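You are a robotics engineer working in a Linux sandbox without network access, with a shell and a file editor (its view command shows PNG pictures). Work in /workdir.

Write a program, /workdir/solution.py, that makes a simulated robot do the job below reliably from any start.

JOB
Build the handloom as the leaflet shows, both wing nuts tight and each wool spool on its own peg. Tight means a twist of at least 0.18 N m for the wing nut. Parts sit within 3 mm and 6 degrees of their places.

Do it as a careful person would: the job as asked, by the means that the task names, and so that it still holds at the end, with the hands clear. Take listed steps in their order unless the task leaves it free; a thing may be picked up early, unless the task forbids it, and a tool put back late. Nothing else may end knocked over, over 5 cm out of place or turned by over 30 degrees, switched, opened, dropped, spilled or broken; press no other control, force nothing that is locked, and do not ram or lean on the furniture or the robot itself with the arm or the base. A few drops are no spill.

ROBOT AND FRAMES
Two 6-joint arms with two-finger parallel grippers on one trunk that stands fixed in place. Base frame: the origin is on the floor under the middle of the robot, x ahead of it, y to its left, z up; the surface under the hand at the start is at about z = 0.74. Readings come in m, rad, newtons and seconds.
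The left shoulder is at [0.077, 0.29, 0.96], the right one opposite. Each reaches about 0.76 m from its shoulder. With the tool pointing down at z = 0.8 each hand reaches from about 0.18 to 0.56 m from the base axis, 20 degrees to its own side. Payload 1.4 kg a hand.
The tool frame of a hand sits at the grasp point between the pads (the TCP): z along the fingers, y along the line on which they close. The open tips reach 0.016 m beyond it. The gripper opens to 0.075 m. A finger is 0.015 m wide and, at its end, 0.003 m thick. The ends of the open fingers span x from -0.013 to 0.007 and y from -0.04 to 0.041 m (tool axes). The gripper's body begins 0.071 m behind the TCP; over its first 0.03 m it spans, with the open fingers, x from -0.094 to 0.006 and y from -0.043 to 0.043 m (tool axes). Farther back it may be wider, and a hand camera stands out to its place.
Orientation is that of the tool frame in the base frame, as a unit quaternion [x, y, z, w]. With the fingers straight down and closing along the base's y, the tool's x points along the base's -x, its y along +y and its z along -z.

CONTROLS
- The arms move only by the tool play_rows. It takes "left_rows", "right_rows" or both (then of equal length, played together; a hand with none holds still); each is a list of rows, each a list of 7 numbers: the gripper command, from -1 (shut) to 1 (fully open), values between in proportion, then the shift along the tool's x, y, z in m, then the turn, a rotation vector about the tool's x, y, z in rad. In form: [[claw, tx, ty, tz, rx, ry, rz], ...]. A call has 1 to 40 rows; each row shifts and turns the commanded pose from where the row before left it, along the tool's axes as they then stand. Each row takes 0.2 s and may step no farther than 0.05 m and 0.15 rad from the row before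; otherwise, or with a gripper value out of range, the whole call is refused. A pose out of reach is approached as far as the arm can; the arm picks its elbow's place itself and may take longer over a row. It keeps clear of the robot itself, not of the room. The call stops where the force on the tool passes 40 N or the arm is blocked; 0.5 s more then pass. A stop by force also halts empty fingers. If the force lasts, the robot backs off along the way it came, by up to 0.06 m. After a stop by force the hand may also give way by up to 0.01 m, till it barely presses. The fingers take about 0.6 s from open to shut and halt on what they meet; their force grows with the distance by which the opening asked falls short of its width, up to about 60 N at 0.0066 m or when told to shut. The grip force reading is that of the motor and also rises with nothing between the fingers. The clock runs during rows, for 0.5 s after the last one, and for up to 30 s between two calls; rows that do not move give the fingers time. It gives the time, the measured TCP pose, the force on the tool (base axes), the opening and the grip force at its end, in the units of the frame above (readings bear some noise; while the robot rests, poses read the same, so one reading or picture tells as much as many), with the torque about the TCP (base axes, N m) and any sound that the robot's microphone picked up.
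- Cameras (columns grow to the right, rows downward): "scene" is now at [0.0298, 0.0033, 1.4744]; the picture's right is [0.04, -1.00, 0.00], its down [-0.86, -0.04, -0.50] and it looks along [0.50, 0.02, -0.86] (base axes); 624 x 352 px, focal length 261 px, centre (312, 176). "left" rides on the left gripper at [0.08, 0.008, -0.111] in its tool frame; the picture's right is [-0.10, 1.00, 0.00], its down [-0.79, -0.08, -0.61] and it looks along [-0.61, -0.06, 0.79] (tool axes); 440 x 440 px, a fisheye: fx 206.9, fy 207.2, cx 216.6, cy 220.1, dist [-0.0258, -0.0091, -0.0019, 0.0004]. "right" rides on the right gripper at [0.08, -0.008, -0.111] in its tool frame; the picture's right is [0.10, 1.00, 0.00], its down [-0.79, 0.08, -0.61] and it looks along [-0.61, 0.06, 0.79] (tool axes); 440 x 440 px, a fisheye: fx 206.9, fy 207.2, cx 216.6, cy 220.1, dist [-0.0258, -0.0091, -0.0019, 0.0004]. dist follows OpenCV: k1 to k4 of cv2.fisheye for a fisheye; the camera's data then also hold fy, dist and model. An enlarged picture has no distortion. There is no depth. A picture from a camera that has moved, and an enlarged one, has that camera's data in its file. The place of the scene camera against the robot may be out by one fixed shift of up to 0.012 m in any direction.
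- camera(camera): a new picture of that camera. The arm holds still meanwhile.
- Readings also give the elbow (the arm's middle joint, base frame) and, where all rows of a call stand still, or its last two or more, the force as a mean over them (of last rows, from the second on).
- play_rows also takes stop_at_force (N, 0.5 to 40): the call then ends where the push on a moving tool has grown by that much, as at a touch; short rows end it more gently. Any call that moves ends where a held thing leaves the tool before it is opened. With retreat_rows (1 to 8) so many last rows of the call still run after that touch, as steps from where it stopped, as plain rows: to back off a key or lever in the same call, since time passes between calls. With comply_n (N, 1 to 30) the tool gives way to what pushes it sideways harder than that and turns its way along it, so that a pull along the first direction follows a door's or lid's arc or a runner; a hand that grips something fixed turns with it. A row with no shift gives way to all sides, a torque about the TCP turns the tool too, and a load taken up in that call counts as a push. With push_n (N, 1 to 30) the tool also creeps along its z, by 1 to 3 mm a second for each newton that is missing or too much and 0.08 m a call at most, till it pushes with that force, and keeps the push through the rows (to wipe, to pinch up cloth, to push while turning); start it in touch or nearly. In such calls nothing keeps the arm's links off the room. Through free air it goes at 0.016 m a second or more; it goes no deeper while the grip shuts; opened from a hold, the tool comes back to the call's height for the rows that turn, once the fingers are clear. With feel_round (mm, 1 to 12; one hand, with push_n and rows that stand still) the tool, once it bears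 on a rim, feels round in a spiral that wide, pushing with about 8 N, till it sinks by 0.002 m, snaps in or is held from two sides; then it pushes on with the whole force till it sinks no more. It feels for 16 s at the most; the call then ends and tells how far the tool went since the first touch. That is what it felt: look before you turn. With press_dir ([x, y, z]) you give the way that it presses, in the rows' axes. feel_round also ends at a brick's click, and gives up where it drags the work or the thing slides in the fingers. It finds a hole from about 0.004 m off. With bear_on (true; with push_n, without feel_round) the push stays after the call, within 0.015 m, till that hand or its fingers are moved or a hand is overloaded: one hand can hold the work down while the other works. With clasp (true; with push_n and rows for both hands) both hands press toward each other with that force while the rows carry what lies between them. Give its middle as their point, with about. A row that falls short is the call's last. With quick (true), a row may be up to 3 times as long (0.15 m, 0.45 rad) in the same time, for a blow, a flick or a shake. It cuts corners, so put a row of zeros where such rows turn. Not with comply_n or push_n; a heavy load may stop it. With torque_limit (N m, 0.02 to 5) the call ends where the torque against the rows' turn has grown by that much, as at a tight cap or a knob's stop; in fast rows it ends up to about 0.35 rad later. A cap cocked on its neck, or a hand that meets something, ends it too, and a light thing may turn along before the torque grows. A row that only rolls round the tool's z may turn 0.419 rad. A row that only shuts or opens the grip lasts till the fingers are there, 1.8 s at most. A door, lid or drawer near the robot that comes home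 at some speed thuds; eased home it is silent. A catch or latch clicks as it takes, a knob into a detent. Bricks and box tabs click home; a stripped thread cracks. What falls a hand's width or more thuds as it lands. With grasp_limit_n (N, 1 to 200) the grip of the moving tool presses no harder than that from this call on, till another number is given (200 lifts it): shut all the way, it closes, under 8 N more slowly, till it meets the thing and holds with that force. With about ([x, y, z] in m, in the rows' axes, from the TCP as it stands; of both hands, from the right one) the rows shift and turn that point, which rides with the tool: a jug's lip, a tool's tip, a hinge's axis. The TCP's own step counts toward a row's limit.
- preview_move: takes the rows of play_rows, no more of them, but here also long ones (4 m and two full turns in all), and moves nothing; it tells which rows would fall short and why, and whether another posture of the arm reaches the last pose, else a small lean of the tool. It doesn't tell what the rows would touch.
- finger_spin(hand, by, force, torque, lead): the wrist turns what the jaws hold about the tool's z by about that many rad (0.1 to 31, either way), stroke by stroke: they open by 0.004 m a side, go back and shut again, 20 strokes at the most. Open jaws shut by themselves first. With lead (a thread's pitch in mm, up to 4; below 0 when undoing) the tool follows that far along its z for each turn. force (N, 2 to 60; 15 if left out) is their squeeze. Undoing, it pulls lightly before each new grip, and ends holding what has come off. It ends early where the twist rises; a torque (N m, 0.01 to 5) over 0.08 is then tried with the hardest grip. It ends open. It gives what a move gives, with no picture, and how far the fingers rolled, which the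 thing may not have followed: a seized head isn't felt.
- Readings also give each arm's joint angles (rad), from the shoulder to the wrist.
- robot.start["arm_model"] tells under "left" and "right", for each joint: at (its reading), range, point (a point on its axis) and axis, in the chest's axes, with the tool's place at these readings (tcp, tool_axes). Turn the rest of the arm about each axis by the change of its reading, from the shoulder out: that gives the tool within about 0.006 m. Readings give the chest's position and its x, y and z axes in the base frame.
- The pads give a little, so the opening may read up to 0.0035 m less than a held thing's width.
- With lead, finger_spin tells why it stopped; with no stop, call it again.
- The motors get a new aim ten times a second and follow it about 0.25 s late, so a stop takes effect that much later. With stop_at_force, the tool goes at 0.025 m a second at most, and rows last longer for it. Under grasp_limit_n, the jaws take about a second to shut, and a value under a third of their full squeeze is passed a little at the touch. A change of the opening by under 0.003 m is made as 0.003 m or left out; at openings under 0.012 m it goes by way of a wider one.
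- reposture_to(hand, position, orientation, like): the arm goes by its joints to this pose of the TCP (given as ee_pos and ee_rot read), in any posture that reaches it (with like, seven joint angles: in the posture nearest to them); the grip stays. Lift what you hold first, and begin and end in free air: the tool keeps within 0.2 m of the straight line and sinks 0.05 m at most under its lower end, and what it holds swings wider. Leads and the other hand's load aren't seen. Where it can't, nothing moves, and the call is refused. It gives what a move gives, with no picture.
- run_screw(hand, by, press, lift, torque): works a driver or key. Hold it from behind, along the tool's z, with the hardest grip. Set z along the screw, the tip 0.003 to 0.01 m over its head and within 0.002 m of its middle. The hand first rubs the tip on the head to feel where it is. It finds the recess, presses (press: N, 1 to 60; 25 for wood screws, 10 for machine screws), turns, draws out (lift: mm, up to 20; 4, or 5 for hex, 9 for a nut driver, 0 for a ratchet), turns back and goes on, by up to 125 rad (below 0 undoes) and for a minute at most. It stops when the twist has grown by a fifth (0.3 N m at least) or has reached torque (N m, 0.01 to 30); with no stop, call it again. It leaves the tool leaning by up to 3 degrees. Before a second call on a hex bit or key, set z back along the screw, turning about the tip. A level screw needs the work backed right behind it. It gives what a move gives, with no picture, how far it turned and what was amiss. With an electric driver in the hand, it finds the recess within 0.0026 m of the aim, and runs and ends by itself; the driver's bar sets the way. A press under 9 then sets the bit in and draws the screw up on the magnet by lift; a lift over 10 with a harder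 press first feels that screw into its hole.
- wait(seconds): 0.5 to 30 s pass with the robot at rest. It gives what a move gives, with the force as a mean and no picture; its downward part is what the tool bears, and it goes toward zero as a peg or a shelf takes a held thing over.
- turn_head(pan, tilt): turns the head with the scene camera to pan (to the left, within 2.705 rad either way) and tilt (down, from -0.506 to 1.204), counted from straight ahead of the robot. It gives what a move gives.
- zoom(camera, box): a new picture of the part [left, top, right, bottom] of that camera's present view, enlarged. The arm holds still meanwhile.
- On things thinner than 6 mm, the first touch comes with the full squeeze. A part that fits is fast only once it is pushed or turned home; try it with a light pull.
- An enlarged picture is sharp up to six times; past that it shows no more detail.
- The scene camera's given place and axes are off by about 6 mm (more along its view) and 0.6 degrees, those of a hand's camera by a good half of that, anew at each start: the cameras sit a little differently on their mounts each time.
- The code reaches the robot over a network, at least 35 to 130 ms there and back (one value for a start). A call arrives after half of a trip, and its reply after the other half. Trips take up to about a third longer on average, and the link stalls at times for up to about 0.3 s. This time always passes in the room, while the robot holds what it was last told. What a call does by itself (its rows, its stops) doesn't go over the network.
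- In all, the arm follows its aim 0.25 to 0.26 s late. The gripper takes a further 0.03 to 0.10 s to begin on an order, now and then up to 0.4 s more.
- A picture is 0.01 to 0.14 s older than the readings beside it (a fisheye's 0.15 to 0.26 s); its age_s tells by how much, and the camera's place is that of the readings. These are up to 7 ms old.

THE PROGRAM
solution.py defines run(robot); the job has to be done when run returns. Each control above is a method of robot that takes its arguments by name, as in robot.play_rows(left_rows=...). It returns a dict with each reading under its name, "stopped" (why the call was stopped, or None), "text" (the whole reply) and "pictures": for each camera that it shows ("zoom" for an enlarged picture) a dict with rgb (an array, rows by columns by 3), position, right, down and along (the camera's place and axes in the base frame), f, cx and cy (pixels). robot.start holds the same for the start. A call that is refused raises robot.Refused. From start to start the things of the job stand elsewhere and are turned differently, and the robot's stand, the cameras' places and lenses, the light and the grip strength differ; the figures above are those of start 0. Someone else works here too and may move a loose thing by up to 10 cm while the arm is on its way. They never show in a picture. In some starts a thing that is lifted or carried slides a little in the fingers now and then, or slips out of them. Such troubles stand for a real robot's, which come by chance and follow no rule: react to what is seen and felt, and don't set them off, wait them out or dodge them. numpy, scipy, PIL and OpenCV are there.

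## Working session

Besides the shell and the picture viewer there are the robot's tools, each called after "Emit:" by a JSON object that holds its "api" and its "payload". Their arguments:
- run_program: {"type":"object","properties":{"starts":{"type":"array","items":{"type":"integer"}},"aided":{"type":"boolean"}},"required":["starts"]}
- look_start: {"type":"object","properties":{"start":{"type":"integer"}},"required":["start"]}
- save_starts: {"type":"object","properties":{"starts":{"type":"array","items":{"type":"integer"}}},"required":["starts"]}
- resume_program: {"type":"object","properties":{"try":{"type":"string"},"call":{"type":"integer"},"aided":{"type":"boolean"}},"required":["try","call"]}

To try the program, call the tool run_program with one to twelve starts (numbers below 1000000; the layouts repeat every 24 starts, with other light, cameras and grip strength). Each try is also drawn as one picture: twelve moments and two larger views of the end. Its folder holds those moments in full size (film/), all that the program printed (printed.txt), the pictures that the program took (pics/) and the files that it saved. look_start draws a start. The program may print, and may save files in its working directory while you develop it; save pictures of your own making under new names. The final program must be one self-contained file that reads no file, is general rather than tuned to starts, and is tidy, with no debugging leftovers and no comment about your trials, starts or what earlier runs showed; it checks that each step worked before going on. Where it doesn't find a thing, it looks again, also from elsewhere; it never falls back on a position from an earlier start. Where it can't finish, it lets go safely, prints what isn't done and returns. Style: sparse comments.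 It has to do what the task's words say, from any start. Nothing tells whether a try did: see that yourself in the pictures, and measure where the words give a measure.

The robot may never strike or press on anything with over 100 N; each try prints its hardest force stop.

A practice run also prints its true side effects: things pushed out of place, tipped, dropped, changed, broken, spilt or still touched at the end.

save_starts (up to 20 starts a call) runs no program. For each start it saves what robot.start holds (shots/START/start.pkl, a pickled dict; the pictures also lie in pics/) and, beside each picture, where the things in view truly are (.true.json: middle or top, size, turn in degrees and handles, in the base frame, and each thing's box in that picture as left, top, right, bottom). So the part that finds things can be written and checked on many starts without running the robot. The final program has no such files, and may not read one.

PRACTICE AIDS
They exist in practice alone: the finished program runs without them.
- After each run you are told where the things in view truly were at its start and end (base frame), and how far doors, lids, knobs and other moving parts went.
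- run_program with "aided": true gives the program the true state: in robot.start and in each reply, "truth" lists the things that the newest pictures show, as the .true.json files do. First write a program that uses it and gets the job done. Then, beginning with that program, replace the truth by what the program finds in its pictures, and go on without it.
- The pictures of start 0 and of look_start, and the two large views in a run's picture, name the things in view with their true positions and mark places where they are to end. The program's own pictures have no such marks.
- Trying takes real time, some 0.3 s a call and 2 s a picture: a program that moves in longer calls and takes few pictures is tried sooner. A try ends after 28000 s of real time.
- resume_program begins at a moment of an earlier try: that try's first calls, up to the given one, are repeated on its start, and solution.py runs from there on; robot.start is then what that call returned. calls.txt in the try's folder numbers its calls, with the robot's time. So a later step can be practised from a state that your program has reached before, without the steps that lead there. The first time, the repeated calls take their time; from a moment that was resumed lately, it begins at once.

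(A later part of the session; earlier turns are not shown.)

```bash
cd /workdir; ls; cat py; cat src/a_geom.py; cat src/a2_parts.py
```

```text
__pycache__
dev.py
kin.py
mont.py
pics
py
runs
shots
solution.py
src
start0
tab.py
v
#!/bin/bash
cd /workdir; PYTHONPATH=/workdir:$PYTHONPATH OMP_NUM_THREADS=1 OPENBLAS_NUM_THREADS=1 exec python3 "$@"
import itertools

import cv2
import numpy as np
from scipy.spatial import ConvexHull
from scipy.spatial.transform import Rotation

MM = 1e-3
DEG = np.pi / 180
EX, EY, EZ = np.eye(3)


# ---------------------------------------------------------------- poses

def rot(v):
    a = np.sqrt(v[0] * v[0] + v[1] * v[1] + v[2] * v[2])
    if a < 1e-12:
        return np.eye(3)
    K = np.array([[0, -v[2], v[1]], [v[2], 0, -v[0]], [-v[1], v[0], 0]]) / a
    return np.eye(3) + np.sin(a) * K + (1 - np.cos(a)) * K @ K


def rotvec(R):
    v = np.array([R[2, 1] - R[1, 2], R[0, 2] - R[2, 0], R[1, 0] - R[0, 1]]) / 2
    s, c = np.linalg.norm(v), (np.trace(R) - 1) / 2
    if c < -0.9:
        return Rotation.from_matrix(R).as_rotvec()
    return v * np.arctan2(s, c) / s if s > 1e-12 else v


def pose(p=(0, 0, 0), R=None, yaw=0.0):
    T = np.eye(4)
    T[:3, :3] = rot(EZ * yaw) if R is None else R
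    T[:3, 3] = p
    return T


def inv(T):
    return pose(-T[:3, :3].T @ T[:3, 3], T[:3, :3].T)


def apply(T, P):
    return np.asarray(P) @ T[:3, :3].T + T[:3, 3]


def moved(T, d):
    """T shifted by d[:3] and turned about its own origin by d[3:], in world axes."""
    return pose(T[:3, 3] + d[:3], rot(d[3:]) @ T[:3, :3])


def between(A, B):
    return np.r_[B[:3, 3] - A[:3, 3], rotvec(B[:3, :3] @ A[:3, :3].T)]


def raised(T, dz):
    return pose(T[:3, 3] + EZ * dz, T[:3, :3])


def yaw_of(T):
    return np.arctan2(T[1, 0], T[0, 0])


def tilt_of(T):
    return np.arccos(np.clip(T[2, 2], -1, 1))


def wrap(a, period=2 * np.pi):
    return (a + period / 2) % period - period / 2


def norm(v):
    return float(np.linalg.norm(v))


# ---------------------------------------------------------------- shapes (sizes in mm)

def box(x0, x1, y0, y1, z0, z1):
    return np.array(list(itertools.product((x0, x1), (y0, y1), (z0, z1))), float)


def square(side, z0, z1):
    return box(-side / 2, side / 2, -side / 2, side / 2, z0, z1)


def lathe(profile, x=0.0, y=0.0, n=24):
    a = np.arange(n) * 2 * np.pi / n
    return np.vstack([np.c_[x + r * np.cos(a), y + r * np.sin(a), np.full(n, z)] for r, z in profile])


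def pierced(x0, x1, y0, y1, z0, z1, hx, hys, side):
    """A slab with square holes in a row along y, as boxes."""
    h = side / 2
    cuts = [y0] + [y + s for y in hys for s in (-h, h)] + [y1]
    return ([box(x0, hx - h, y0, y1, z0, z1), box(hx + h, x1, y0, y1, z0, z1)]
            + [box(hx - h, hx + h, a, b, z0, z1) for a, b in zip(cuts[::2], cuts[1::2])])


class Shape:
    """A union of convex solids, with points along the edges that a camera can see."""

    def __init__(self, solids, rims=(), step=1.5, hidden=()):
        planes, edges = [], []
        for k, pts in enumerate(list(solids) + list(hidden)):
            hull = ConvexHull(pts * MM)
            eq = hull.equations
            planes.append(eq[np.unique(eq.round(5) + 0.0, axis=0, return_index=True)[1]])
            for i, near in enumerate(hull.neighbors if k < len(solids) else ()):
                for j in near:
                    if j > i and eq[i, :3] @ eq[j, :3] < 0.9999:
                        a, b = hull.points[np.intersect1d(hull.simplices[i], hull.simplices[j])]
                        edges.append((a, b, eq[i, :3], eq[j, :3]))
        for x, y, z, r, up in rims:
            ring = lathe([(r, z)], x, y) * MM
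            edges += [(a, b, up * EZ, up * EZ) for a, b in zip(ring, np.roll(ring, 1, 0))]
        self.planes = np.vstack(planes)
        self.first = np.cumsum([0] + [len(p) for p in planes[:-1]])
        self.corners = np.vstack(list(solids) + list(hidden)) * MM
        self.middle = (self.corners.min(0) + self.corners.max(0)) / 2
        self.half = self.corners.max(0) - self.middle
        self.radius = np.linalg.norm(self.corners - self.middle, axis=1).max()
        rows = []
        for a, b, n1, n2 in edges:
            n = max(1, round(norm(b - a) / (step * MM)))
            rows += [np.r_[a + (b - a) * (i + 0.5) / n, (b - a) / n, n1, n2] for i in range(n)]
        P, T, N1, N2 = np.split(np.array(rows).reshape(-1, 12), 4, axis=1)
        cos = (N1 * N2).sum(1)
        rim = cos > 0.9999
        side1, side2, beyond = (self.distance(P + d * 2e-4) < 0 for d in (N1 - N2, N2 - N1, N1 + N2))
        keep = rim | ~(side1 | side2 | beyond)
        self.P, self.T, self.N1, self.N2 = P[keep], T[keep], N1[keep], N2[keep]
        self.rim, self.sharp = rim[keep], cos[keep] < 0.6
        self.rank = np.arange(len(self.P)) * 0.6180339887 % 1

    def distance(self, P):
        """A lower bound on the distance of points (in the shape's frame) from it."""
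        d = P @ self.planes[:, :3].T + self.planes[:, 3]
        return np.maximum.reduceat(d, self.first, axis=1).min(1)

    def hides(self, eye, P):
        d = P - eye
        t = np.clip(d @ (self.middle - eye) / (d * d).sum(1), 0, 1)
        near = np.flatnonzero(np.linalg.norm(eye + t[:, None] * d - self.middle, axis=1) < self.radius)
        out = np.zeros(len(P), bool)
        if len(near):
            rate = d[near] @ self.planes[:, :3].T
            t = -(self.planes[:, :3] @ eye + self.planes[:, 3]) / np.where(abs(rate) < 1e-12, 1e-12, rate)
            enter = np.maximum.reduceat(np.where(rate < 0, t, 0), self.first, axis=1)
            leave = np.minimum.reduceat(np.where(rate >= 0, t, 1), self.first, axis=1)
            out[near] = (enter < leave).any(1)
        return out


# ---------------------------------------------------------------- the kit
# Each part's frame has z up and x away from the robot, as it stands in the finished loom.

TABLE, FLOOR = 0.74, 0.746
D = dict(base_h=24, sock_x=40, sock_y=100, sock=16.5, peg_x=-47, peg_y0=33, peg_y1=99, peg_r=4,
         tenon=15.5, tenon_h=20, collar_h=34, mid=20, mid_h=104, top=15, top_h=168, stud_r=4,
         low_hole=22.4, top_hole=5, br_x=15, br_h=16, br_hole=16.5, br_w=8, br_floor=6, br_p0=21, br_p1=26,
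         br_p2=44, br_p3=50, br_c=3, sp_r=17.7, sp_r2=14.5, sp_f=13.5, sp_z=42, sp_z2=48, sp_hole=4.2,
         nut_r=8.5, nut_h=10, nut_hole=4, w_c=13.5, w_z=12, w_a=9.5, w_b=5.5, w_ang=52, w_t=1.5,
         hx0=25, hx1=145, hy=-200.5, hw=22, hh=27, rim_x=170, rim_y=365, rim_z=9, rim_r=5,
         bat_x0=28, bat_x1=140, bat_y=75, bat_w=5, bat_h=14, sad_x=78, sad_y=-319, sad_w=14, sad_l=5, sad_h=16)


def make_shapes(D):
    d = type("D", (), D)
    S = {}
    pegs = [-d.peg_y1, -d.peg_y0, d.peg_y0, d.peg_y1]
    S["base"] = Shape(pierced(-75, 75, -135, 135, 0, d.base_h, d.sock_x, (-d.sock_y, d.sock_y), d.sock)
                      + [lathe([(d.peg_r, d.base_h), (d.peg_r, 54.5), (d.peg_r - 1.5, 56)], d.peg_x, y) for y in pegs])
    S["post"] = Shape([square(d.tenon, 0, d.tenon_h), square(26, d.tenon_h, d.collar_h), square(d.mid, d.collar_h, d.mid_h),
                       square(d.top, d.mid_h, d.top_h), lathe([(d.stud_r, d.top_h), (d.stud_r, 197), (3, 198)])])
    S["lower beam"] = Shape(pierced(-17, 17, -125, 125, 0, 22, 0, (-d.sock_y, d.sock_y), d.low_hole))
    S["top beam"] = Shape([box(-17, 17, -125, 125, 0, 16)], [(0, y, 16, d.top_hole, 1) for y in (-d.sock_y, d.sock_y)])
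    prongs = [np.vstack([box(-a, -b, -d.br_w, d.br_w, d.br_floor, 21 - d.br_c), box(-a, -b - (a - b) / 2 * -1, -d.br_w, d.br_w, d.br_floor, 21)])
              for a, b in ((d.br_p0, d.br_p1), (d.br_p3, d.br_p2))]
    S["bracket"] = Shape(pierced(-d.br_x, d.br_x, -16, 16, 0, d.br_h, 0, (0,), d.br_hole)
                         + [box(-d.br_p3, -d.br_x, -d.br_w, d.br_w, 0, d.br_floor)] + prongs, step=1)
    S["rod"] = Shape([lathe([(6, -125), (7, -124), (7, 124), (6, 125)])[:, [1, 2, 0]]])
    S["spool"] = Shape([lathe([(d.sp_r2, 50 - d.sp_z2), (d.sp_r, 50 - d.sp_z), (d.sp_r, d.sp_z), (d.sp_r2, d.sp_z2)], n=32),
                        lathe([(d.sp_f, 0), (d.sp_f, 50)], n=32)], [(0, 0, 50, d.sp_hole, 1)], step=1)
    a = np.arange(16) * np.pi / 8
    oval = np.c_[d.w_a * np.cos(a), d.w_b * np.sin(a)] @ rot(EZ * d.w_ang * DEG)[:2, :2].T + [d.w_c, d.w_z]
    wing = np.vstack([np.c_[oval[:, 0], np.full(16, y), oval[:, 1]] for y in (-d.w_t, d.w_t)])
    S["nut"] = Shape([lathe([(d.nut_r, 0), (d.nut_r, d.nut_h)]), wing, wing * [-1, 1, 1]], [(0, 0, d.nut_h, d.nut_hole, 1)], step=1)
    bar = lambda h: lathe([(d.rim_r, -h), (d.rim_r, h)], n=16)
    S["tray"] = Shape([box(d.hx0, d.hx1, d.hy - d.hw, d.hy + d.hw, 6, d.hh)]
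                      + [box(d.bat_x0, d.bat_x1, y - d.bat_w, y + d.bat_w, 6, d.bat_h) for y in (-d.bat_y, d.bat_y)]
                      + [box(x - d.sad_l, x + d.sad_l, d.sad_y - d.sad_w, d.sad_y + d.sad_w, 6, d.sad_h) for x in (-d.sad_x, d.sad_x)], step=2)
    S["rim"] = Shape([bar(335)[:, [0, 2, 1]] + [x, 0, d.rim_z] for x in (-d.rim_x, d.rim_x)]
                     + [bar(140)[:, [2, 0, 1]] + [0, y, d.rim_z] for y in (-d.rim_y, d.rim_y)], step=5)
    return S
```

```bash
cd /workdir; cat src/b_vision.py; cat dev.py; cat kin.py; cat tab.py
```

```text
# ---------------------------------------------------------------- pictures and model fitting

class Node:
    """A frame in the world model; it may carry a shape and ride on another node."""

    def __init__(self, name, T, shape=None, parent=None):
        self.name, self.shape, self.parent = name, shape, parent
        self.T = T

    @property
    def T(self):
        return self.local if self.parent is None else self.parent.T @ self.local

    @T.setter
    def T(self, T):
        self.local = T if self.parent is None else inv(self.parent.T) @ T

    def ride(self, parent):
        T = self.T
        self.parent = parent
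        self.T = T

    def chain(self):
        return [self] + (self.parent.chain() if self.parent else [])

    @property
    def p(self):
        return self.T[:3, 3]


def camera_pose(pic):
    axes = np.c_[pic["right"], pic["down"], pic["along"]]
    return pose(pic["position"], Rotation.from_matrix(axes).as_matrix())


class View:
    """A picture, taken from the node `eye`."""

    def __init__(self, pic, eye):
        self.eye = eye
        self.rgb = np.asarray(pic["rgb"], np.float32)
        self.f = np.array([pic["f"], pic.get("fy", pic["f"])])
        self.c = np.array([pic["cx"], pic["cy"]]) - 0.5
        self.dist = pic.get("dist")
        self.size = np.array(self.rgb.shape[1::-1])
        self.maps = {}

    def project(self, P):
        C = apply(inv(self.eye.T), P)
        if self.dist is None:
            return C[..., :2] / np.maximum(C[..., 2:], 1e-3) * self.f + self.c
        r = np.linalg.norm(C[..., :2], axis=-1, keepdims=True) + 1e-12
        a = np.arctan2(r, C[..., 2:])
        a2 = np.minimum(a, 1.3) ** 2
        return C[..., :2] / r * a * np.polyval(np.r_[self.dist[::-1], 1], a2) * self.f + self.c

    def slope(self, P):
        """Pixels and their derivative by the points' places."""
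        uv = self.project(P)
        return uv, np.stack([self.project(P + e * 1e-5) - uv for e in np.eye(3)], -1) * 1e5

    def ray(self, uv):
        xy = (np.asarray(uv, float) - self.c) / self.f
        if self.dist is not None:
            r = np.linalg.norm(xy, axis=-1, keepdims=True) + 1e-12
            a = r
            for _ in range(6):
                a = r / np.polyval(np.r_[self.dist[::-1], 1], a * a)
            xy = xy / r * np.tan(a)
        return np.concatenate([xy, np.ones_like(xy[..., :1])], -1) @ self.eye.T[:3, :3].T

    def on_level(self, uv, z):
        d = self.ray(uv)
        return self.eye.p + d * (z - self.eye.p[2]) / d[..., 2:]

    def inside(self, uv, margin=4):
        ok = ((uv > margin) & (uv < self.size - 1 - margin)).all(-1)
        if self.dist is not None:
            ok &= np.linalg.norm(uv - self.size / 2, axis=-1) < self.size[0] / 2 - 6 - margin
        return ok

    def sample(self, uv, image=None):
        uv = np.asarray(uv, np.float32)
        flat = uv.reshape(-1, 2)
        grid = np.resize(flat, ((len(flat) + 999) // 1000, 1000, 2))
        out = cv2.remap(self.rgb if image is None else image, grid, None, cv2.INTER_LINEAR,
                        borderMode=cv2.BORDER_REPLICATE)
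        return out.reshape(grid.shape[0] * 1000, -1)[:len(flat)].reshape(uv.shape[:-1] + (-1,))

    def edge_map(self, slack):
        """Edge strength for eight directions, spread over `slack` pixels."""
        if slack not in self.maps:
            img = cv2.GaussianBlur(self.rgb, (0, 0), 0.9)
            level = img.mean(2) + 40
            gx, gy = (cv2.Sobel(img, cv2.CV_32F, a, 1 - a) / 8 for a in (1, 0))
            disc = cv2.getStructuringElement(cv2.MORPH_ELLIPSE, (2 * slack + 1,) * 2)
            layers = []
            for a in np.arange(8) * np.pi / 8:
                c, s = np.float32(np.cos(a)), np.float32(np.sin(a))
                g = np.linalg.norm(gx * c + gy * s, axis=2) - 1.5 * np.linalg.norm(gy * c - gx * s, axis=2)
                g = np.tanh(np.maximum(g / level - 0.015, 0) / 0.08)
                layers.append(cv2.GaussianBlur(cv2.dilate(g, disc), (0, 0), 0.5 * slack + 0.5))
            self.maps[slack] = np.array(layers)
        return self.maps[slack]


def outline(view, nodes, blockers=(), spacing=4.0):
    """The visible edge points of nodes: per node, local points, tangents and weights."""
    out = []
    eye = view.eye.p
    for node in nodes:
        s, T = node.shape, node.T
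        sight = apply(inv(T), eye) - s.P
        sight /= np.linalg.norm(sight, axis=1, keepdims=True)
        f1, f2 = (sight * s.N1).sum(1), (sight * s.N2).sum(1)
        contour = f1 * f2 < 0
        i = np.flatnonzero(contour | ((s.sharp | s.rim) & (np.minimum(f1, f2) > 0.05)))
        uv = view.project(apply(T, s.P[i]))
        length = np.linalg.norm(view.project(apply(T, s.P[i] + s.T[i])) - uv, axis=1)
        i = i[view.inside(uv) & (s.rank[i] < length / spacing)]
        P = apply(T, s.P[i] + 3e-4 * (s.N1[i] + s.N2[i] + sight[i]))
        for other in {node, *blockers}:
            if len(i):
                back = inv(other.T)
                seen = ~other.shape.hides(apply(back, eye), apply(back, P))
                i, P = i[seen], P[seen]
        if len(i):
            out.append((node, s.P[i], s.T[i], np.where(contour[i] | s.rim[i], 1.0, 0.5)))
    return out


def image_edges(view, P, T):
    uv, J = view.slope(P)
    t = np.einsum("nij,nj->ni", J, T)
    t /= np.linalg.norm(t, axis=1, keepdims=True) + 1e-12
    return uv, J, t, t[:, ::-1] * [-1, 1]


def nearest_edge(view, uv, t, n, reach):
    """Offset along n, in pixels, of the best edge within reach, and how clear it is."""
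    s = np.arange(-int(reach) - 3, int(reach) + 4)
    at = uv[:, None, None] + s[:, None, None] * n[:, None, None] + np.array([-1.5, 0, 1.5])[:, None] * t[:, None, None]
    line = view.sample(at).mean(2)
    g = np.linalg.norm(line[:, 2:] - line[:, :-2], axis=2) / 2
    lo, mid, hi = g[:, :-2], g[:, 1:-1], g[:, 2:]
    clear = np.tanh(np.maximum(mid / (line[:, 2:-2].mean(2) + 40) - 0.015, 0) / 0.1)
    at = s[2:-2] + 0.5 * (hi - lo) / np.maximum(2 * mid - lo - hi, 1e-6)
    merit = ((mid >= lo) & (mid > hi)) * clear * np.exp(-0.5 * np.minimum(abs(at) / (0.7 * reach), 9) ** 2)
    pick = np.arange(len(uv)), merit.argmax(1)
    found = merit[pick] > 0.03
    return np.where(found, at[pick], 0), found * clear[pick]


def spread(xy, z, tilt, yaw):
    """Standard deviations of a pose: mm and degrees."""
    return np.array([xy * MM, xy * MM, z * MM, tilt * DEG, tilt * DEG, yaw * DEG])


def fit(views, nodes, free, blockers=(), reaches=(5, 3, 2, 1.5), trust=None):
    """Move the `free` nodes (node: deviations, or a 6 x k basis) till the nodes' edges lie on the pictures'.

    Gives, for each node, the number of its visible edge points and the share of them that match.
    """
    order = sorted(free, key=lambda n: len(n.chain()))
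    basis = [np.diag(free[n]) if np.ndim(free[n]) == 1 else free[n] for n in order]
    ends = np.cumsum([0] + [b.shape[1] for b in basis])
    x = np.zeros(ends[-1])
    match = {}
    for turn, reach in enumerate(reaches):
        if turn in (0, 2):
            seen = [(v, *o) for v in views for o in outline(v, nodes, blockers)]
        if not seen:
            break
        rows, gaps, weights, owners = [], [], [], []
        for view, node, P, T, w in seen:
            P = apply(node.T, P)
            uv, J, t, n = image_edges(view, P, T @ node.T[:3, :3].T)
            gap, clear = nearest_edge(view, uv, t, n, reach)
            g = np.einsum("ni,nij->nj", n, J)
            A = np.zeros((len(P), len(x)))
            for k, other in enumerate(order):
                sign = (other in node.chain()) - (other in view.eye.chain())
                if sign:
                    A[:, ends[k]:ends[k + 1]] = sign * np.c_[g, np.cross(P - other.p, g)] @ basis[k]
            floor = (trust or {}).get(node, 0.15 * MM) * np.linalg.norm(g, axis=1)
            rows.append(A)
            gaps.append(gap)
            weights.append(w * clear / (0.4 ** 2 + floor ** 2) / 3)
            owners.append((node, w, clear, np.maximum(1.2, 2.5 * floor)))
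        A, gap, w = np.vstack(rows), np.concatenate(gaps), np.concatenate(weights)
        dx = np.zeros_like(x)
        for scale in (reach, reach, 0.6 * reach, 0.4 * reach, 0.4 * reach):
            ww = w / (1 + ((gap - A @ dx) / scale) ** 2) ** 2
            dx = np.linalg.solve(A.T @ (A * ww[:, None]) + np.eye(len(x)), A.T @ (ww * gap) - x)
        x += dx
        for k, node in enumerate(order):
            node.T = moved(node.T, basis[k] @ dx[ends[k]:ends[k + 1]])
        sums = {}
        left = np.split(abs(gap - A @ dx), np.cumsum([len(g) for g in gaps])[:-1])
        for (node, w, clear, near), r in zip(owners, left):
            sums[node] = sums.get(node, 0) + np.array([w.sum(), w[(r < near) & (clear > 0.15)].sum()])
        match = {node: (a, b / a) for node, (a, b) in sums.items()}
    return match


def sweep(view, nodes, mover, steps, blockers=(), slack=2, about=None, most=350):
    """Try the steps (n x 6) on `mover`, about a point; score how well the nodes' edges meet the picture's."""
    seen = outline(view, nodes, blockers)
    if not seen:
        return np.zeros(len(steps))
    P = np.vstack([apply(node.T, P) for node, P, _, _ in seen])
    T = np.vstack([T @ node.T[:3, :3].T for node, _, T, _ in seen])
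    w = np.concatenate([o[3] for o in seen])
    pick = np.unique(np.linspace(0, len(P) - 1, most).astype(int))
    P, T, w = P[pick], T[pick], w[pick]
    uv, J, _, n = image_edges(view, P, T)
    arm = P - (mover.p if about is None else about)
    J = np.concatenate([J, np.cross(arm[:, None], J)], 2) * (-1 if mover in view.eye.chain() else 1)
    at = np.rint(uv + (steps @ J.reshape(-1, 6).T).reshape(len(steps), -1, 2)).astype(int).clip(0, view.size - 1)
    layer = np.rint(np.arctan2(n[:, 1], n[:, 0]) * 8 / np.pi).astype(int) % 8
    return view.edge_map(slack)[layer, at[..., 1], at[..., 0]] @ w / w.sum()


def grid(*axes):
    return np.stack(np.meshgrid(*axes, indexing="ij"), -1).reshape(-1, len(axes))


def span(half, step):
    n = int(round(half / step))
    return np.arange(-n, n + 1) * step
import glob, json, pickle, sys, time
for _f in ('a_geom','a2_parts','b_vision'):
    exec(compile(open(f'/workdir/src/{_f}.py').read(),f'/workdir/src/{_f}.py','exec'))
from PIL import Image
np.set_printoptions(precision=2,suppress=True,linewidth=170)
def load(path):
    j=json.load(open(path[:-4]+'.json')); j={k:(np.array(v) if isinstance(v,list) else v) for k,v in j.items()}
    j['rgb']=np.array(Image.open(path).convert('RGB')); return j
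def draw(view,nodes,blockers=(),scale=2,spacing=3):
    im=cv2.resize(view.rgb.astype(np.uint8),None,fx=scale,fy=scale,interpolation=cv2.INTER_CUBIC)
    for node,P,T,w in outline(view,nodes,blockers,spacing):
        uv=(view.project(apply(node.T,P))+0.5)*scale-0.5
        for (u,v),k in zip(uv,w): cv2.circle(im,(int(round(u*16)),int(round(v*16))),14,(0,255,0) if k==1 else (255,0,255),-1,cv2.LINE_AA,4)
    return im
def save(name,ims,cols=2):
    h=max(i.shape[0] for i in ims);w=max(i.shape[1] for i in ims);rows=(len(ims)+cols-1)//cols
    M=np.zeros((h*rows,w*cols,3),np.uint8)
    for k,i in enumerate(ims): M[(k//cols)*h:(k//cols)*h+i.shape[0],(k%cols)*w:(k%cols)*w+i.shape[1]]=i
    Image.fromarray(M).save('/workdir/v/'+name+'.png')
def world0(S):
    tray=Node('tray',pose((0.405,0.01,0.74)),S['tray'])
    N=[tray,Node('rim',tray.T,S['rim'],tray),Node('base',pose((0.33,0.01,0.746)),S['base']),
       Node('post0',pose((0.454,-0.19,0.747)),S['post']),Node('post1',pose((0.526,-0.19,0.747)),S['post']),
       Node('low',pose((0.528,0.01,0.754)),S['lower beam']),Node('top',pose((0.458,0.01,0.754)),S['top beam']),
       Node('rod',pose((0.405,-0.309,0.761),yaw=np.pi/2),S['rod'])]
    for x,y,a in ((0.488,0.186,-136),(0.446,0.342,96)):
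        N.append(Node('br',pose((x,y,0.746),yaw=(a+90)*DEG)@pose((0.017,0,0)),S['bracket']))
    for x,y in ((0.417,0.285),(0.287,0.35),(0.527,0.345),(0.316,0.278)): N.append(Node('sp',pose((x,y,0.746)),S['spool']))
    for x,y,a in ((0.269,-0.184,97),(0.337,-0.199,-147)): N.append(Node('nut',pose((x,y,0.746),yaw=a*DEG),S['nut']))
    return N
import numpy as np, pickle
from scipy.spatial.transform import Rotation as Rot
def rot(v):
    v=np.asarray(v,float); a=np.linalg.norm(v)
    if a<1e-12: return np.eye(3)
    k=v/a; K=np.array([[0,-k[2],k[1]],[k[2],0,-k[0]],[-k[1],k[0],0]])
    return np.eye(3)+np.sin(a)*K+(1-np.cos(a))*K@K
class Arm:
    def __init__(s,m,chest=(0,0,0.96)):
        idx=[0,1,3,4,5,6]
        s.at=np.array(m['at'])[idx]; s.lo,s.hi=np.array(m['range'])[idx].T
        s.pt=np.array(m['point'])[idx]+chest; s.ax=np.array(m['axis'])[idx]; s.ax/=np.linalg.norm(s.ax,axis=1)[:,None]
        s.p0=np.array(m['tcp'])+chest; s.R0=Rot.from_matrix(np.array(m['tool_axes']).T).as_matrix()
    def fk(s,q,full=False):
        R=np.eye(3);t=np.zeros(3);P=[];A=[]
        for i in range(6):
            P.append(R@s.pt[i]+t);A.append(R@s.ax[i])
            Ri=rot(s.ax[i]*(q[i]-s.at[i]))
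            t=R@(s.pt[i]-Ri@s.pt[i])+t; R=R@Ri
        p=R@s.p0+t; R=R@s.R0
        return (p,R,np.array(P),np.array(A)) if full else (p,R)
    def ik(s,p,R,q0,it=60,lim=True):
        q=np.array(q0,float)
        for _ in range(it):
            pp,RR,P,A=s.fk(q,True)
            e=np.r_[p-pp,0.2*Rot.from_matrix(R@RR.T).as_rotvec()]
            if np.linalg.norm(e)<1e-5: break
            J=np.r_[np.cross(A,pp-P).T,0.2*A.T]
            dq=J.T@np.linalg.solve(J@J.T+1e-5*np.eye(6),e)
            dq*=min(1,0.4/np.abs(dq).max())
            q=q+dq
            if lim: q=np.clip(q,s.lo,s.hi)
        return q,np.linalg.norm(e)
import json,pickle,glob,sys
for s in range(24):
    try: st=pickle.load(open(f'shots/{s}/start.pkl','rb'))
    except: continue
    th={}
    for c in ['scene','left','right']:
        for t in json.load(open(f'shots/{s}/pics/000_{c}.true.json'))['things']:
            th[(t['name'],tuple(t['centre']))]=t
    print('=== start',s,'L',st['left_ee_pos'],'R',st['right_ee_pos'],'head',st['head pan, tilt'],'chest',st['chest position'], 'f',st['pictures']['scene']['f'])
    for k in sorted(th):
        t=th[k]; print('   %-18s'%t['name'],t['centre'],t['size'],t['yaw'],t['tilt'],t['foot_top_z'], {a:b for a,b in t.items() if a not in ('name','centre','size','yaw','tilt','foot_top_z','box')} or '')
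```

View /workdir/start0/pics/000_scene.png

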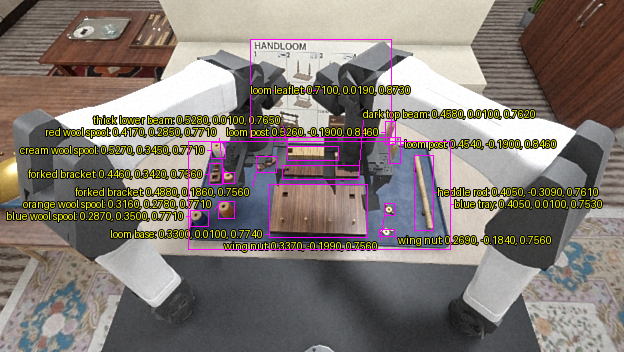

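```bash
cd /workdir; ls v | head -80; ls runs; ls runs/004_start0/pics; cat /tmp/t1.py /tmp/t2.py /tmp/t3.py; cat solution.py
```

```text
a.png
b.png
002_start1
004_start0
005_start0
006_start0
007_start0
008_start0
008_start1
009_start0
000_left.json
000_left.png
000_right.json
000_right.png
000_scene.json
000_scene.png
004_scene.json
004_scene.png
005_zoom.json
005_zoom.png
006_zoom.json
006_zoom.png
007_zoom.json
007_zoom.png
008_zoom.json
008_zoom.png
009_zoom.json
009_zoom.png
010_zoom.json
010_zoom.png
011_zoom.json
011_zoom.png
012_zoom.json
012_zoom.png
013_zoom.json
013_zoom.png
014_zoom.json
014_zoom.png
015_zoom.json
015_zoom.png
016_zoom.json
016_zoom.png
017_zoom.json
017_zoom.png
018_zoom.json
018_zoom.png
from dev import *
t=time.time();S=make_shapes(D);print(time.time()-t,{k:len(s.P) for k,s in S.items()})
N=world0(S)
pics=[load(f'runs/004_start0/pics/{n:03d}_zoom.png') for n in range(12,19)]
eye=Node('eye',camera_pose(pics[0]))
V=[View(p,eye) for p in pics]
steps=grid([0],[0],[0],*[span(1.5*DEG,0.2*DEG)]*3)
t=time.time();sc=sweep(V[0],N[2:8],eye,steps,N);print(time.time()-t,steps[sc.argmax()]/DEG,sc.max(),np.median(sc))
eye.T=moved(eye.T,steps[sc.argmax()])
T0=camera_pose(pics[0])
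t=time.time();m=fit(V[:1],N[2:8],{eye:spread(8,8,1,1)},N);print(time.time()-t)
m=fit(V[1:],N[2:8],{eye:spread(8,8,1,1)},N)
print(between(T0,eye.T)*[1e3,1e3,1e3,57,57,57],{k.name:np.round(v,2) for k,v in m.items()})
save('a',[draw(v,N,N,1.5) for v in V[1:]])
from dev import *
S=make_shapes(D);N=world0(S)
L=pickle.load(open('runs/007_start0/log.pkl','rb'))
out=[];ims=[]
import kin
st=L[0][1];arms={h:kin.Arm(st['arm_model'][h]) for h in ('left','right')}
mount={h:inv(pose(arms[h].p0,arms[h].R0))@camera_pose(st['pictures'][h]) for h in arms};print(mount['left']*1000,mount['right']*1000)
for t,r in L:
    if t[0]!='fish':continue
    h=t[1];pic=r['pictures'][h]
    T0=camera_pose(pic);eye=Node('eye',T0);v=View(pic,eye)
    steps=grid([0],[0],[0],*[span(8*DEG,1*DEG)]*3)
    use=[n for n in N if n.name not in('nut',)]
    sc=sweep(v,use,eye,steps,N);eye.T=moved(eye.T,steps[sc.argmax()])
    m=fit([v],use,{eye:spread(15,15,3,3)},N,reaches=(6,4,3,2,2,1.5))
    m=fit([v],use,{eye:spread(15,15,3,3)},N,reaches=(2,1.5))
    Tt=T0@inv(mount[h]);qq,_=arms[h].ik(Tt[:3,3],Tt[:3,:3],[0,0.5,1.4,1.0,1.57,0])
    Ttrue=eye.T@inv(T0)@Tt
    tot=sum(a for a,b in m.values());q=sum(a*b for a,b in m.values())/tot
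    d=between(Tt,Ttrue)
    print(h,'%.2f %.2f %d %.2f'%(sc.max(),np.median(sc),tot,q),d[:3]*1e3,d[3:]/DEG,'tool',Tt[:3,:3].T@d[3:]/DEG,qq)
    out.append((h,qq,T0,eye.T,Tt,t,q))
    if len(out)%8==1: ims.append(draw(v,use,N,1.4))
pickle.dump(out,open('/tmp/cal.pkl','wb'));save('a',ims,3)
from dev import *
import kin
out=pickle.load(open('/tmp/cal.pkl','rb'))
st=pickle.load(open('shots/0/start.pkl','rb'))
for h in ('right','left'):
    a=kin.Arm(st['arm_model'][h])
    data=[o for o in out if o[0]==h]
    def feats(o,which):
        _,q,T0,T1,Tt,t,_=o
        p,R,P,A=a.fk(q,True);c=T0[:3,3]
        J=np.r_[np.cross(A,c-P).T,A.T]
        com=[(1.4,(P[1]+P[2])/2,1),(1.0,(P[2]+P[3])/2,2),(0.45,P[4],3),(0.4,P[5],4),(0.6,p+R@[-0.04,0,-0.1],5)]
        tau=np.array([sum(m*9.81*A[j]@np.cross(x-P[j],-EZ) for m,x,k in com if k>=j) for j in range(6)])
        qc,_=a.ik(t[2],t[3],q)
        cols=[];sig=[]
        cols.append(J);sig+=[0.03]*6
        cols.append(np.r_[np.c_[R,np.zeros((3,3))],np.c_[np.zeros((3,3)),R]]);sig+=[0.003]*3+[0.005]*3
        if 'flex' in which: cols.append(J*tau);sig+=[0.005,0.005,0.005,0.02,0.02,0.02]
        if 'lash' in which: cols.append(J*np.tanh(tau/0.05));sig+=[0.01]*6
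        if 'fric' in which: cols.append(J*np.clip((q-qc)/0.006,-1,1));sig+=[0.01]*6
        if 'scale' in which: cols.append(J*(q-[0.5,0.2,1.5,1.1,1.57,0]));sig+=[0.01]*6
        if 'world' in which: cols.append(np.r_[np.c_[np.eye(3),np.cross(np.eye(3),c-[0.06,0,0.92]).T],np.c_[np.zeros((3,3)),np.eye(3)]]);sig+=[0.005]*3+[0.01]*3
        return np.hstack(cols)*sig,between(T0,T1),np.array(sig),tau
    for which in ([],['flex'],['flex','lash'],['flex','fric'],['flex','scale'],['flex','world'],['flex','lash','fric','world','scale']):
        F=[feats(o,which) for o in data]
        w=1/np.array([5e-4]*3+[2e-3]*3)
        A=np.vstack([f[0]*w[:,None] for f in F]);b=np.concatenate([f[1]*w for f in F])
        x=np.linalg.solve(A.T@A+np.eye(A.shape[1]),A.T@b)
        res=((b-A@x).reshape(-1,6)/w)
        print(h,which,'rms',res.std(0)*[1e3,1e3,1e3,57,57,57]);print('    ',(x*F[0][2]*1e3).round(1))
    print(np.array([f[3] for f in F[:4]]))
import numpy as np, pickle
from scipy.spatial.transform import Rotation as Rot
def rot(v):
    v=np.asarray(v,float); a=np.linalg.norm(v)
    if a<1e-12: return np.eye(3)
    k=v/a; K=np.array([[0,-k[2],k[1]],[k[2],0,-k[0]],[-k[1],k[0],0]])
    return np.eye(3)+np.sin(a)*K+(1-np.cos(a))*K@K
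class Arm:
    def __init__(s,m,chest=(0,0,0.96)):
        idx=[0,1,3,4,5,6]
        s.at=np.array(m['at'])[idx]; s.lo,s.hi=np.array(m['range'])[idx].T
        s.pt=np.array(m['point'])[idx]+chest; s.ax=np.array(m['axis'])[idx]; s.ax/=np.linalg.norm(s.ax,axis=1)[:,None]
        s.p0=np.array(m['tcp'])+chest; s.R0=Rot.from_matrix(np.array(m['tool_axes']).T).as_matrix()
    def fk(s,q,full=False):
        R=np.eye(3);t=np.zeros(3);P=[];A=[]
        for i in range(6):
            P.append(R@s.pt[i]+t);A.append(R@s.ax[i])
            Ri=rot(s.ax[i]*(q[i]-s.at[i]))
            t=R@(s.pt[i]-Ri@s.pt[i])+t; R=R@Ri
        p=R@s.p0+t; R=R@s.R0
        return (p,R,np.array(P),np.array(A)) if full else (p,R)
    def ik(s,p,R,q0,it=60,lim=True):
        q=np.array(q0,float)
        for _ in range(it):
            pp,RR,P,A=s.fk(q,True)
            e=np.r_[p-pp,0.2*Rot.from_matrix(R@RR.T).as_rotvec()]
            if np.linalg.norm(e)<1e-5: break
            J=np.r_[np.cross(A,pp-P).T,0.2*A.T]
            dq=J.T@np.linalg.solve(J@J.T+1e-5*np.eye(6),e)
            dq*=min(1,0.4/np.abs(dq).max())
            q=q+dq
            if lim: q=np.clip(q,s.lo,s.hi)
        return q,np.linalg.norm(e)
import numpy as np, pickle, time, os, sys
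DOWN=np.diag([-1.,1,-1])
np.set_printoptions(precision=1,suppress=True,linewidth=170,floatmode='fixed')
def run(robot):
    rng=np.random.default_rng(1)
    arms={h:Arm(robot.start['arm_model'][h]) for h in ('left','right')}
    def go(h,p,R):
        return robot.reposture_to(hand=h,position=list(p),orientation=list(Rot.from_matrix(R).as_quat()))
    go('left',[0.25,0.5,1.0],DOWN)
    h='right';a=arms[h]
    p=np.array([0.4,-0.5,0.95]);R=rot([0,0,-0.5])@rot([0,-0.5,0])@DOWN
    go(h,[0.25,-0.5,1.0],DOWN);r=go(h,p,R)
    q0,_=a.ik(p,R,[0,0.5,1.4,1.0,1.57,0])
    st={'p':p,'R':R}
    def play(qs):
        rows=[]
        for q in qs:
            p,R=a.fk(q)
            rows.append([1]+list(st['R'].T@(p-st['p']))+list(Rot.from_matrix(st['R'].T@R).as_rotvec()))
            st['p'],st['R']=p,R
        r=robot.play_rows(right_rows=rows)
        return np.array(r['right_ee_pos']),a.ik(np.array(r['right_ee_pos']),Rot.from_quat(r['right_ee_rot']).as_matrix(),qs[-1])[0]
    d=np.array([0.007,0.012,0.013,0.012,0.008,0.009]);sg=np.array([1,1,-1,1,1,1.])
    def report(name,E,Q):
        E=np.array(E)*1e3;Q=np.array(Q)*1e3
        print('%-28s'%name,'mean',E.mean(0),'sd',E.std(0),'q mean',Q.mean(0),'sd',Q.std(0))
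    def trial(name,make,n=10):
        E=[];Q=[]
        for k in range(n):
            q=q0+rng.normal(0,0.015,6)
            pp,qq=play(make(q));E.append(pp-a.fk(q)[0]);Q.append(qq-q)
        report(name,E,Q)
    trial('plain',lambda q:[q,q])
    for amp,end,n,rep in ((2.2,0.6,8,1),(2.2,0.6,16,1),(3,0.8,16,1),(2,0.4,8,2),(1.8,0.4,16,2),(2,0.8,30,1)):
        trial('dither %s'%((amp,end,n,rep),),lambda q:[q+(-1)**k*x*d*sg for k,x in enumerate(np.linspace(amp,end,n)) for _ in range(rep)]+[q])
    for back,n in ((3,1),(3,2),(4,4),(4,8),(6,3)):
        trial('oneway %s'%((back,n),),lambda q:[q-back*d*sg]*3+[q-x*d*sg for x in np.linspace(back,0,n+1)[1:]]+[q])
    # descents with friction feed-forward
    for n,step in ((4,0.002),(8,0.001),(2,0.005),(6,0.003)):
        E=[];Q=[]
        for k in range(8):
            q=q0+rng.normal(0,0.015,6);p,R=a.fk(q)
            pp,qq=play([q+(-1)**k*x*d*sg for k,x in enumerate(np.linspace(2.2,0.6,16))]+[q])
            path=[a.ik(p-[0,0,step*(i+1)],R,q)[0] for i in range(n)]
            s=np.tanh((path[-1]-q)/0.003)
            p2,q2=play([x+s*d*0.9 for x in path]);E.append(p2-pp+[0,0,step*n]);Q.append(q2-qq-(path[-1]-q))
        report('descent %s'%((n,step),),E,Q)
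```

```bash
cd /workdir; ./py mont.py v/a.png 2 1.3 runs/004_start0/pics/00{4_scene,5_zoom}.png runs/004_start0/pics/01{0,1,2,3}_zoom.png; cat mont.py; cat runs/004_start0/calls.txt | cut -c1-200
```

```text
import sys
from PIL import Image
def mont(out,files,cols=2,scale=1.0):
    ims=[Image.open(f).convert('RGB') for f in files]
    ims=[i.resize((int(i.width*scale),int(i.height*scale)),Image.LANCZOS) for i in ims]
    w=max(i.width for i in ims);h=max(i.height for i in ims)
    rows=(len(ims)+cols-1)//cols
    M=Image.new('RGB',(w*cols,h*rows))
    for k,i in enumerate(ims): M.paste(i,((k%cols)*w,(k//cols)*h))
    M.save(out)
if __name__=='__main__':
    mont(sys.argv[1],sys.argv[4:],int(sys.argv[2]),float(sys.argv[3]))
1 1.6 s reposture_to
2 3.3 s reposture_to
3 4.5 s turn_head
4 4.5 s camera
5 4.6 s zoom
6 4.7 s zoom
7 4.8 s zoom
8 4.8 s zoom
9 4.9 s zoom
10 5.0 s zoom
11 5.1 s zoom
12 5.2 s zoom
13 5.2 s zoom
14 5.3 s zoom
15 5.4 s zoom
16 5.5 s zoom
17 5.6 s zoom
18 5.7 s zoom
```

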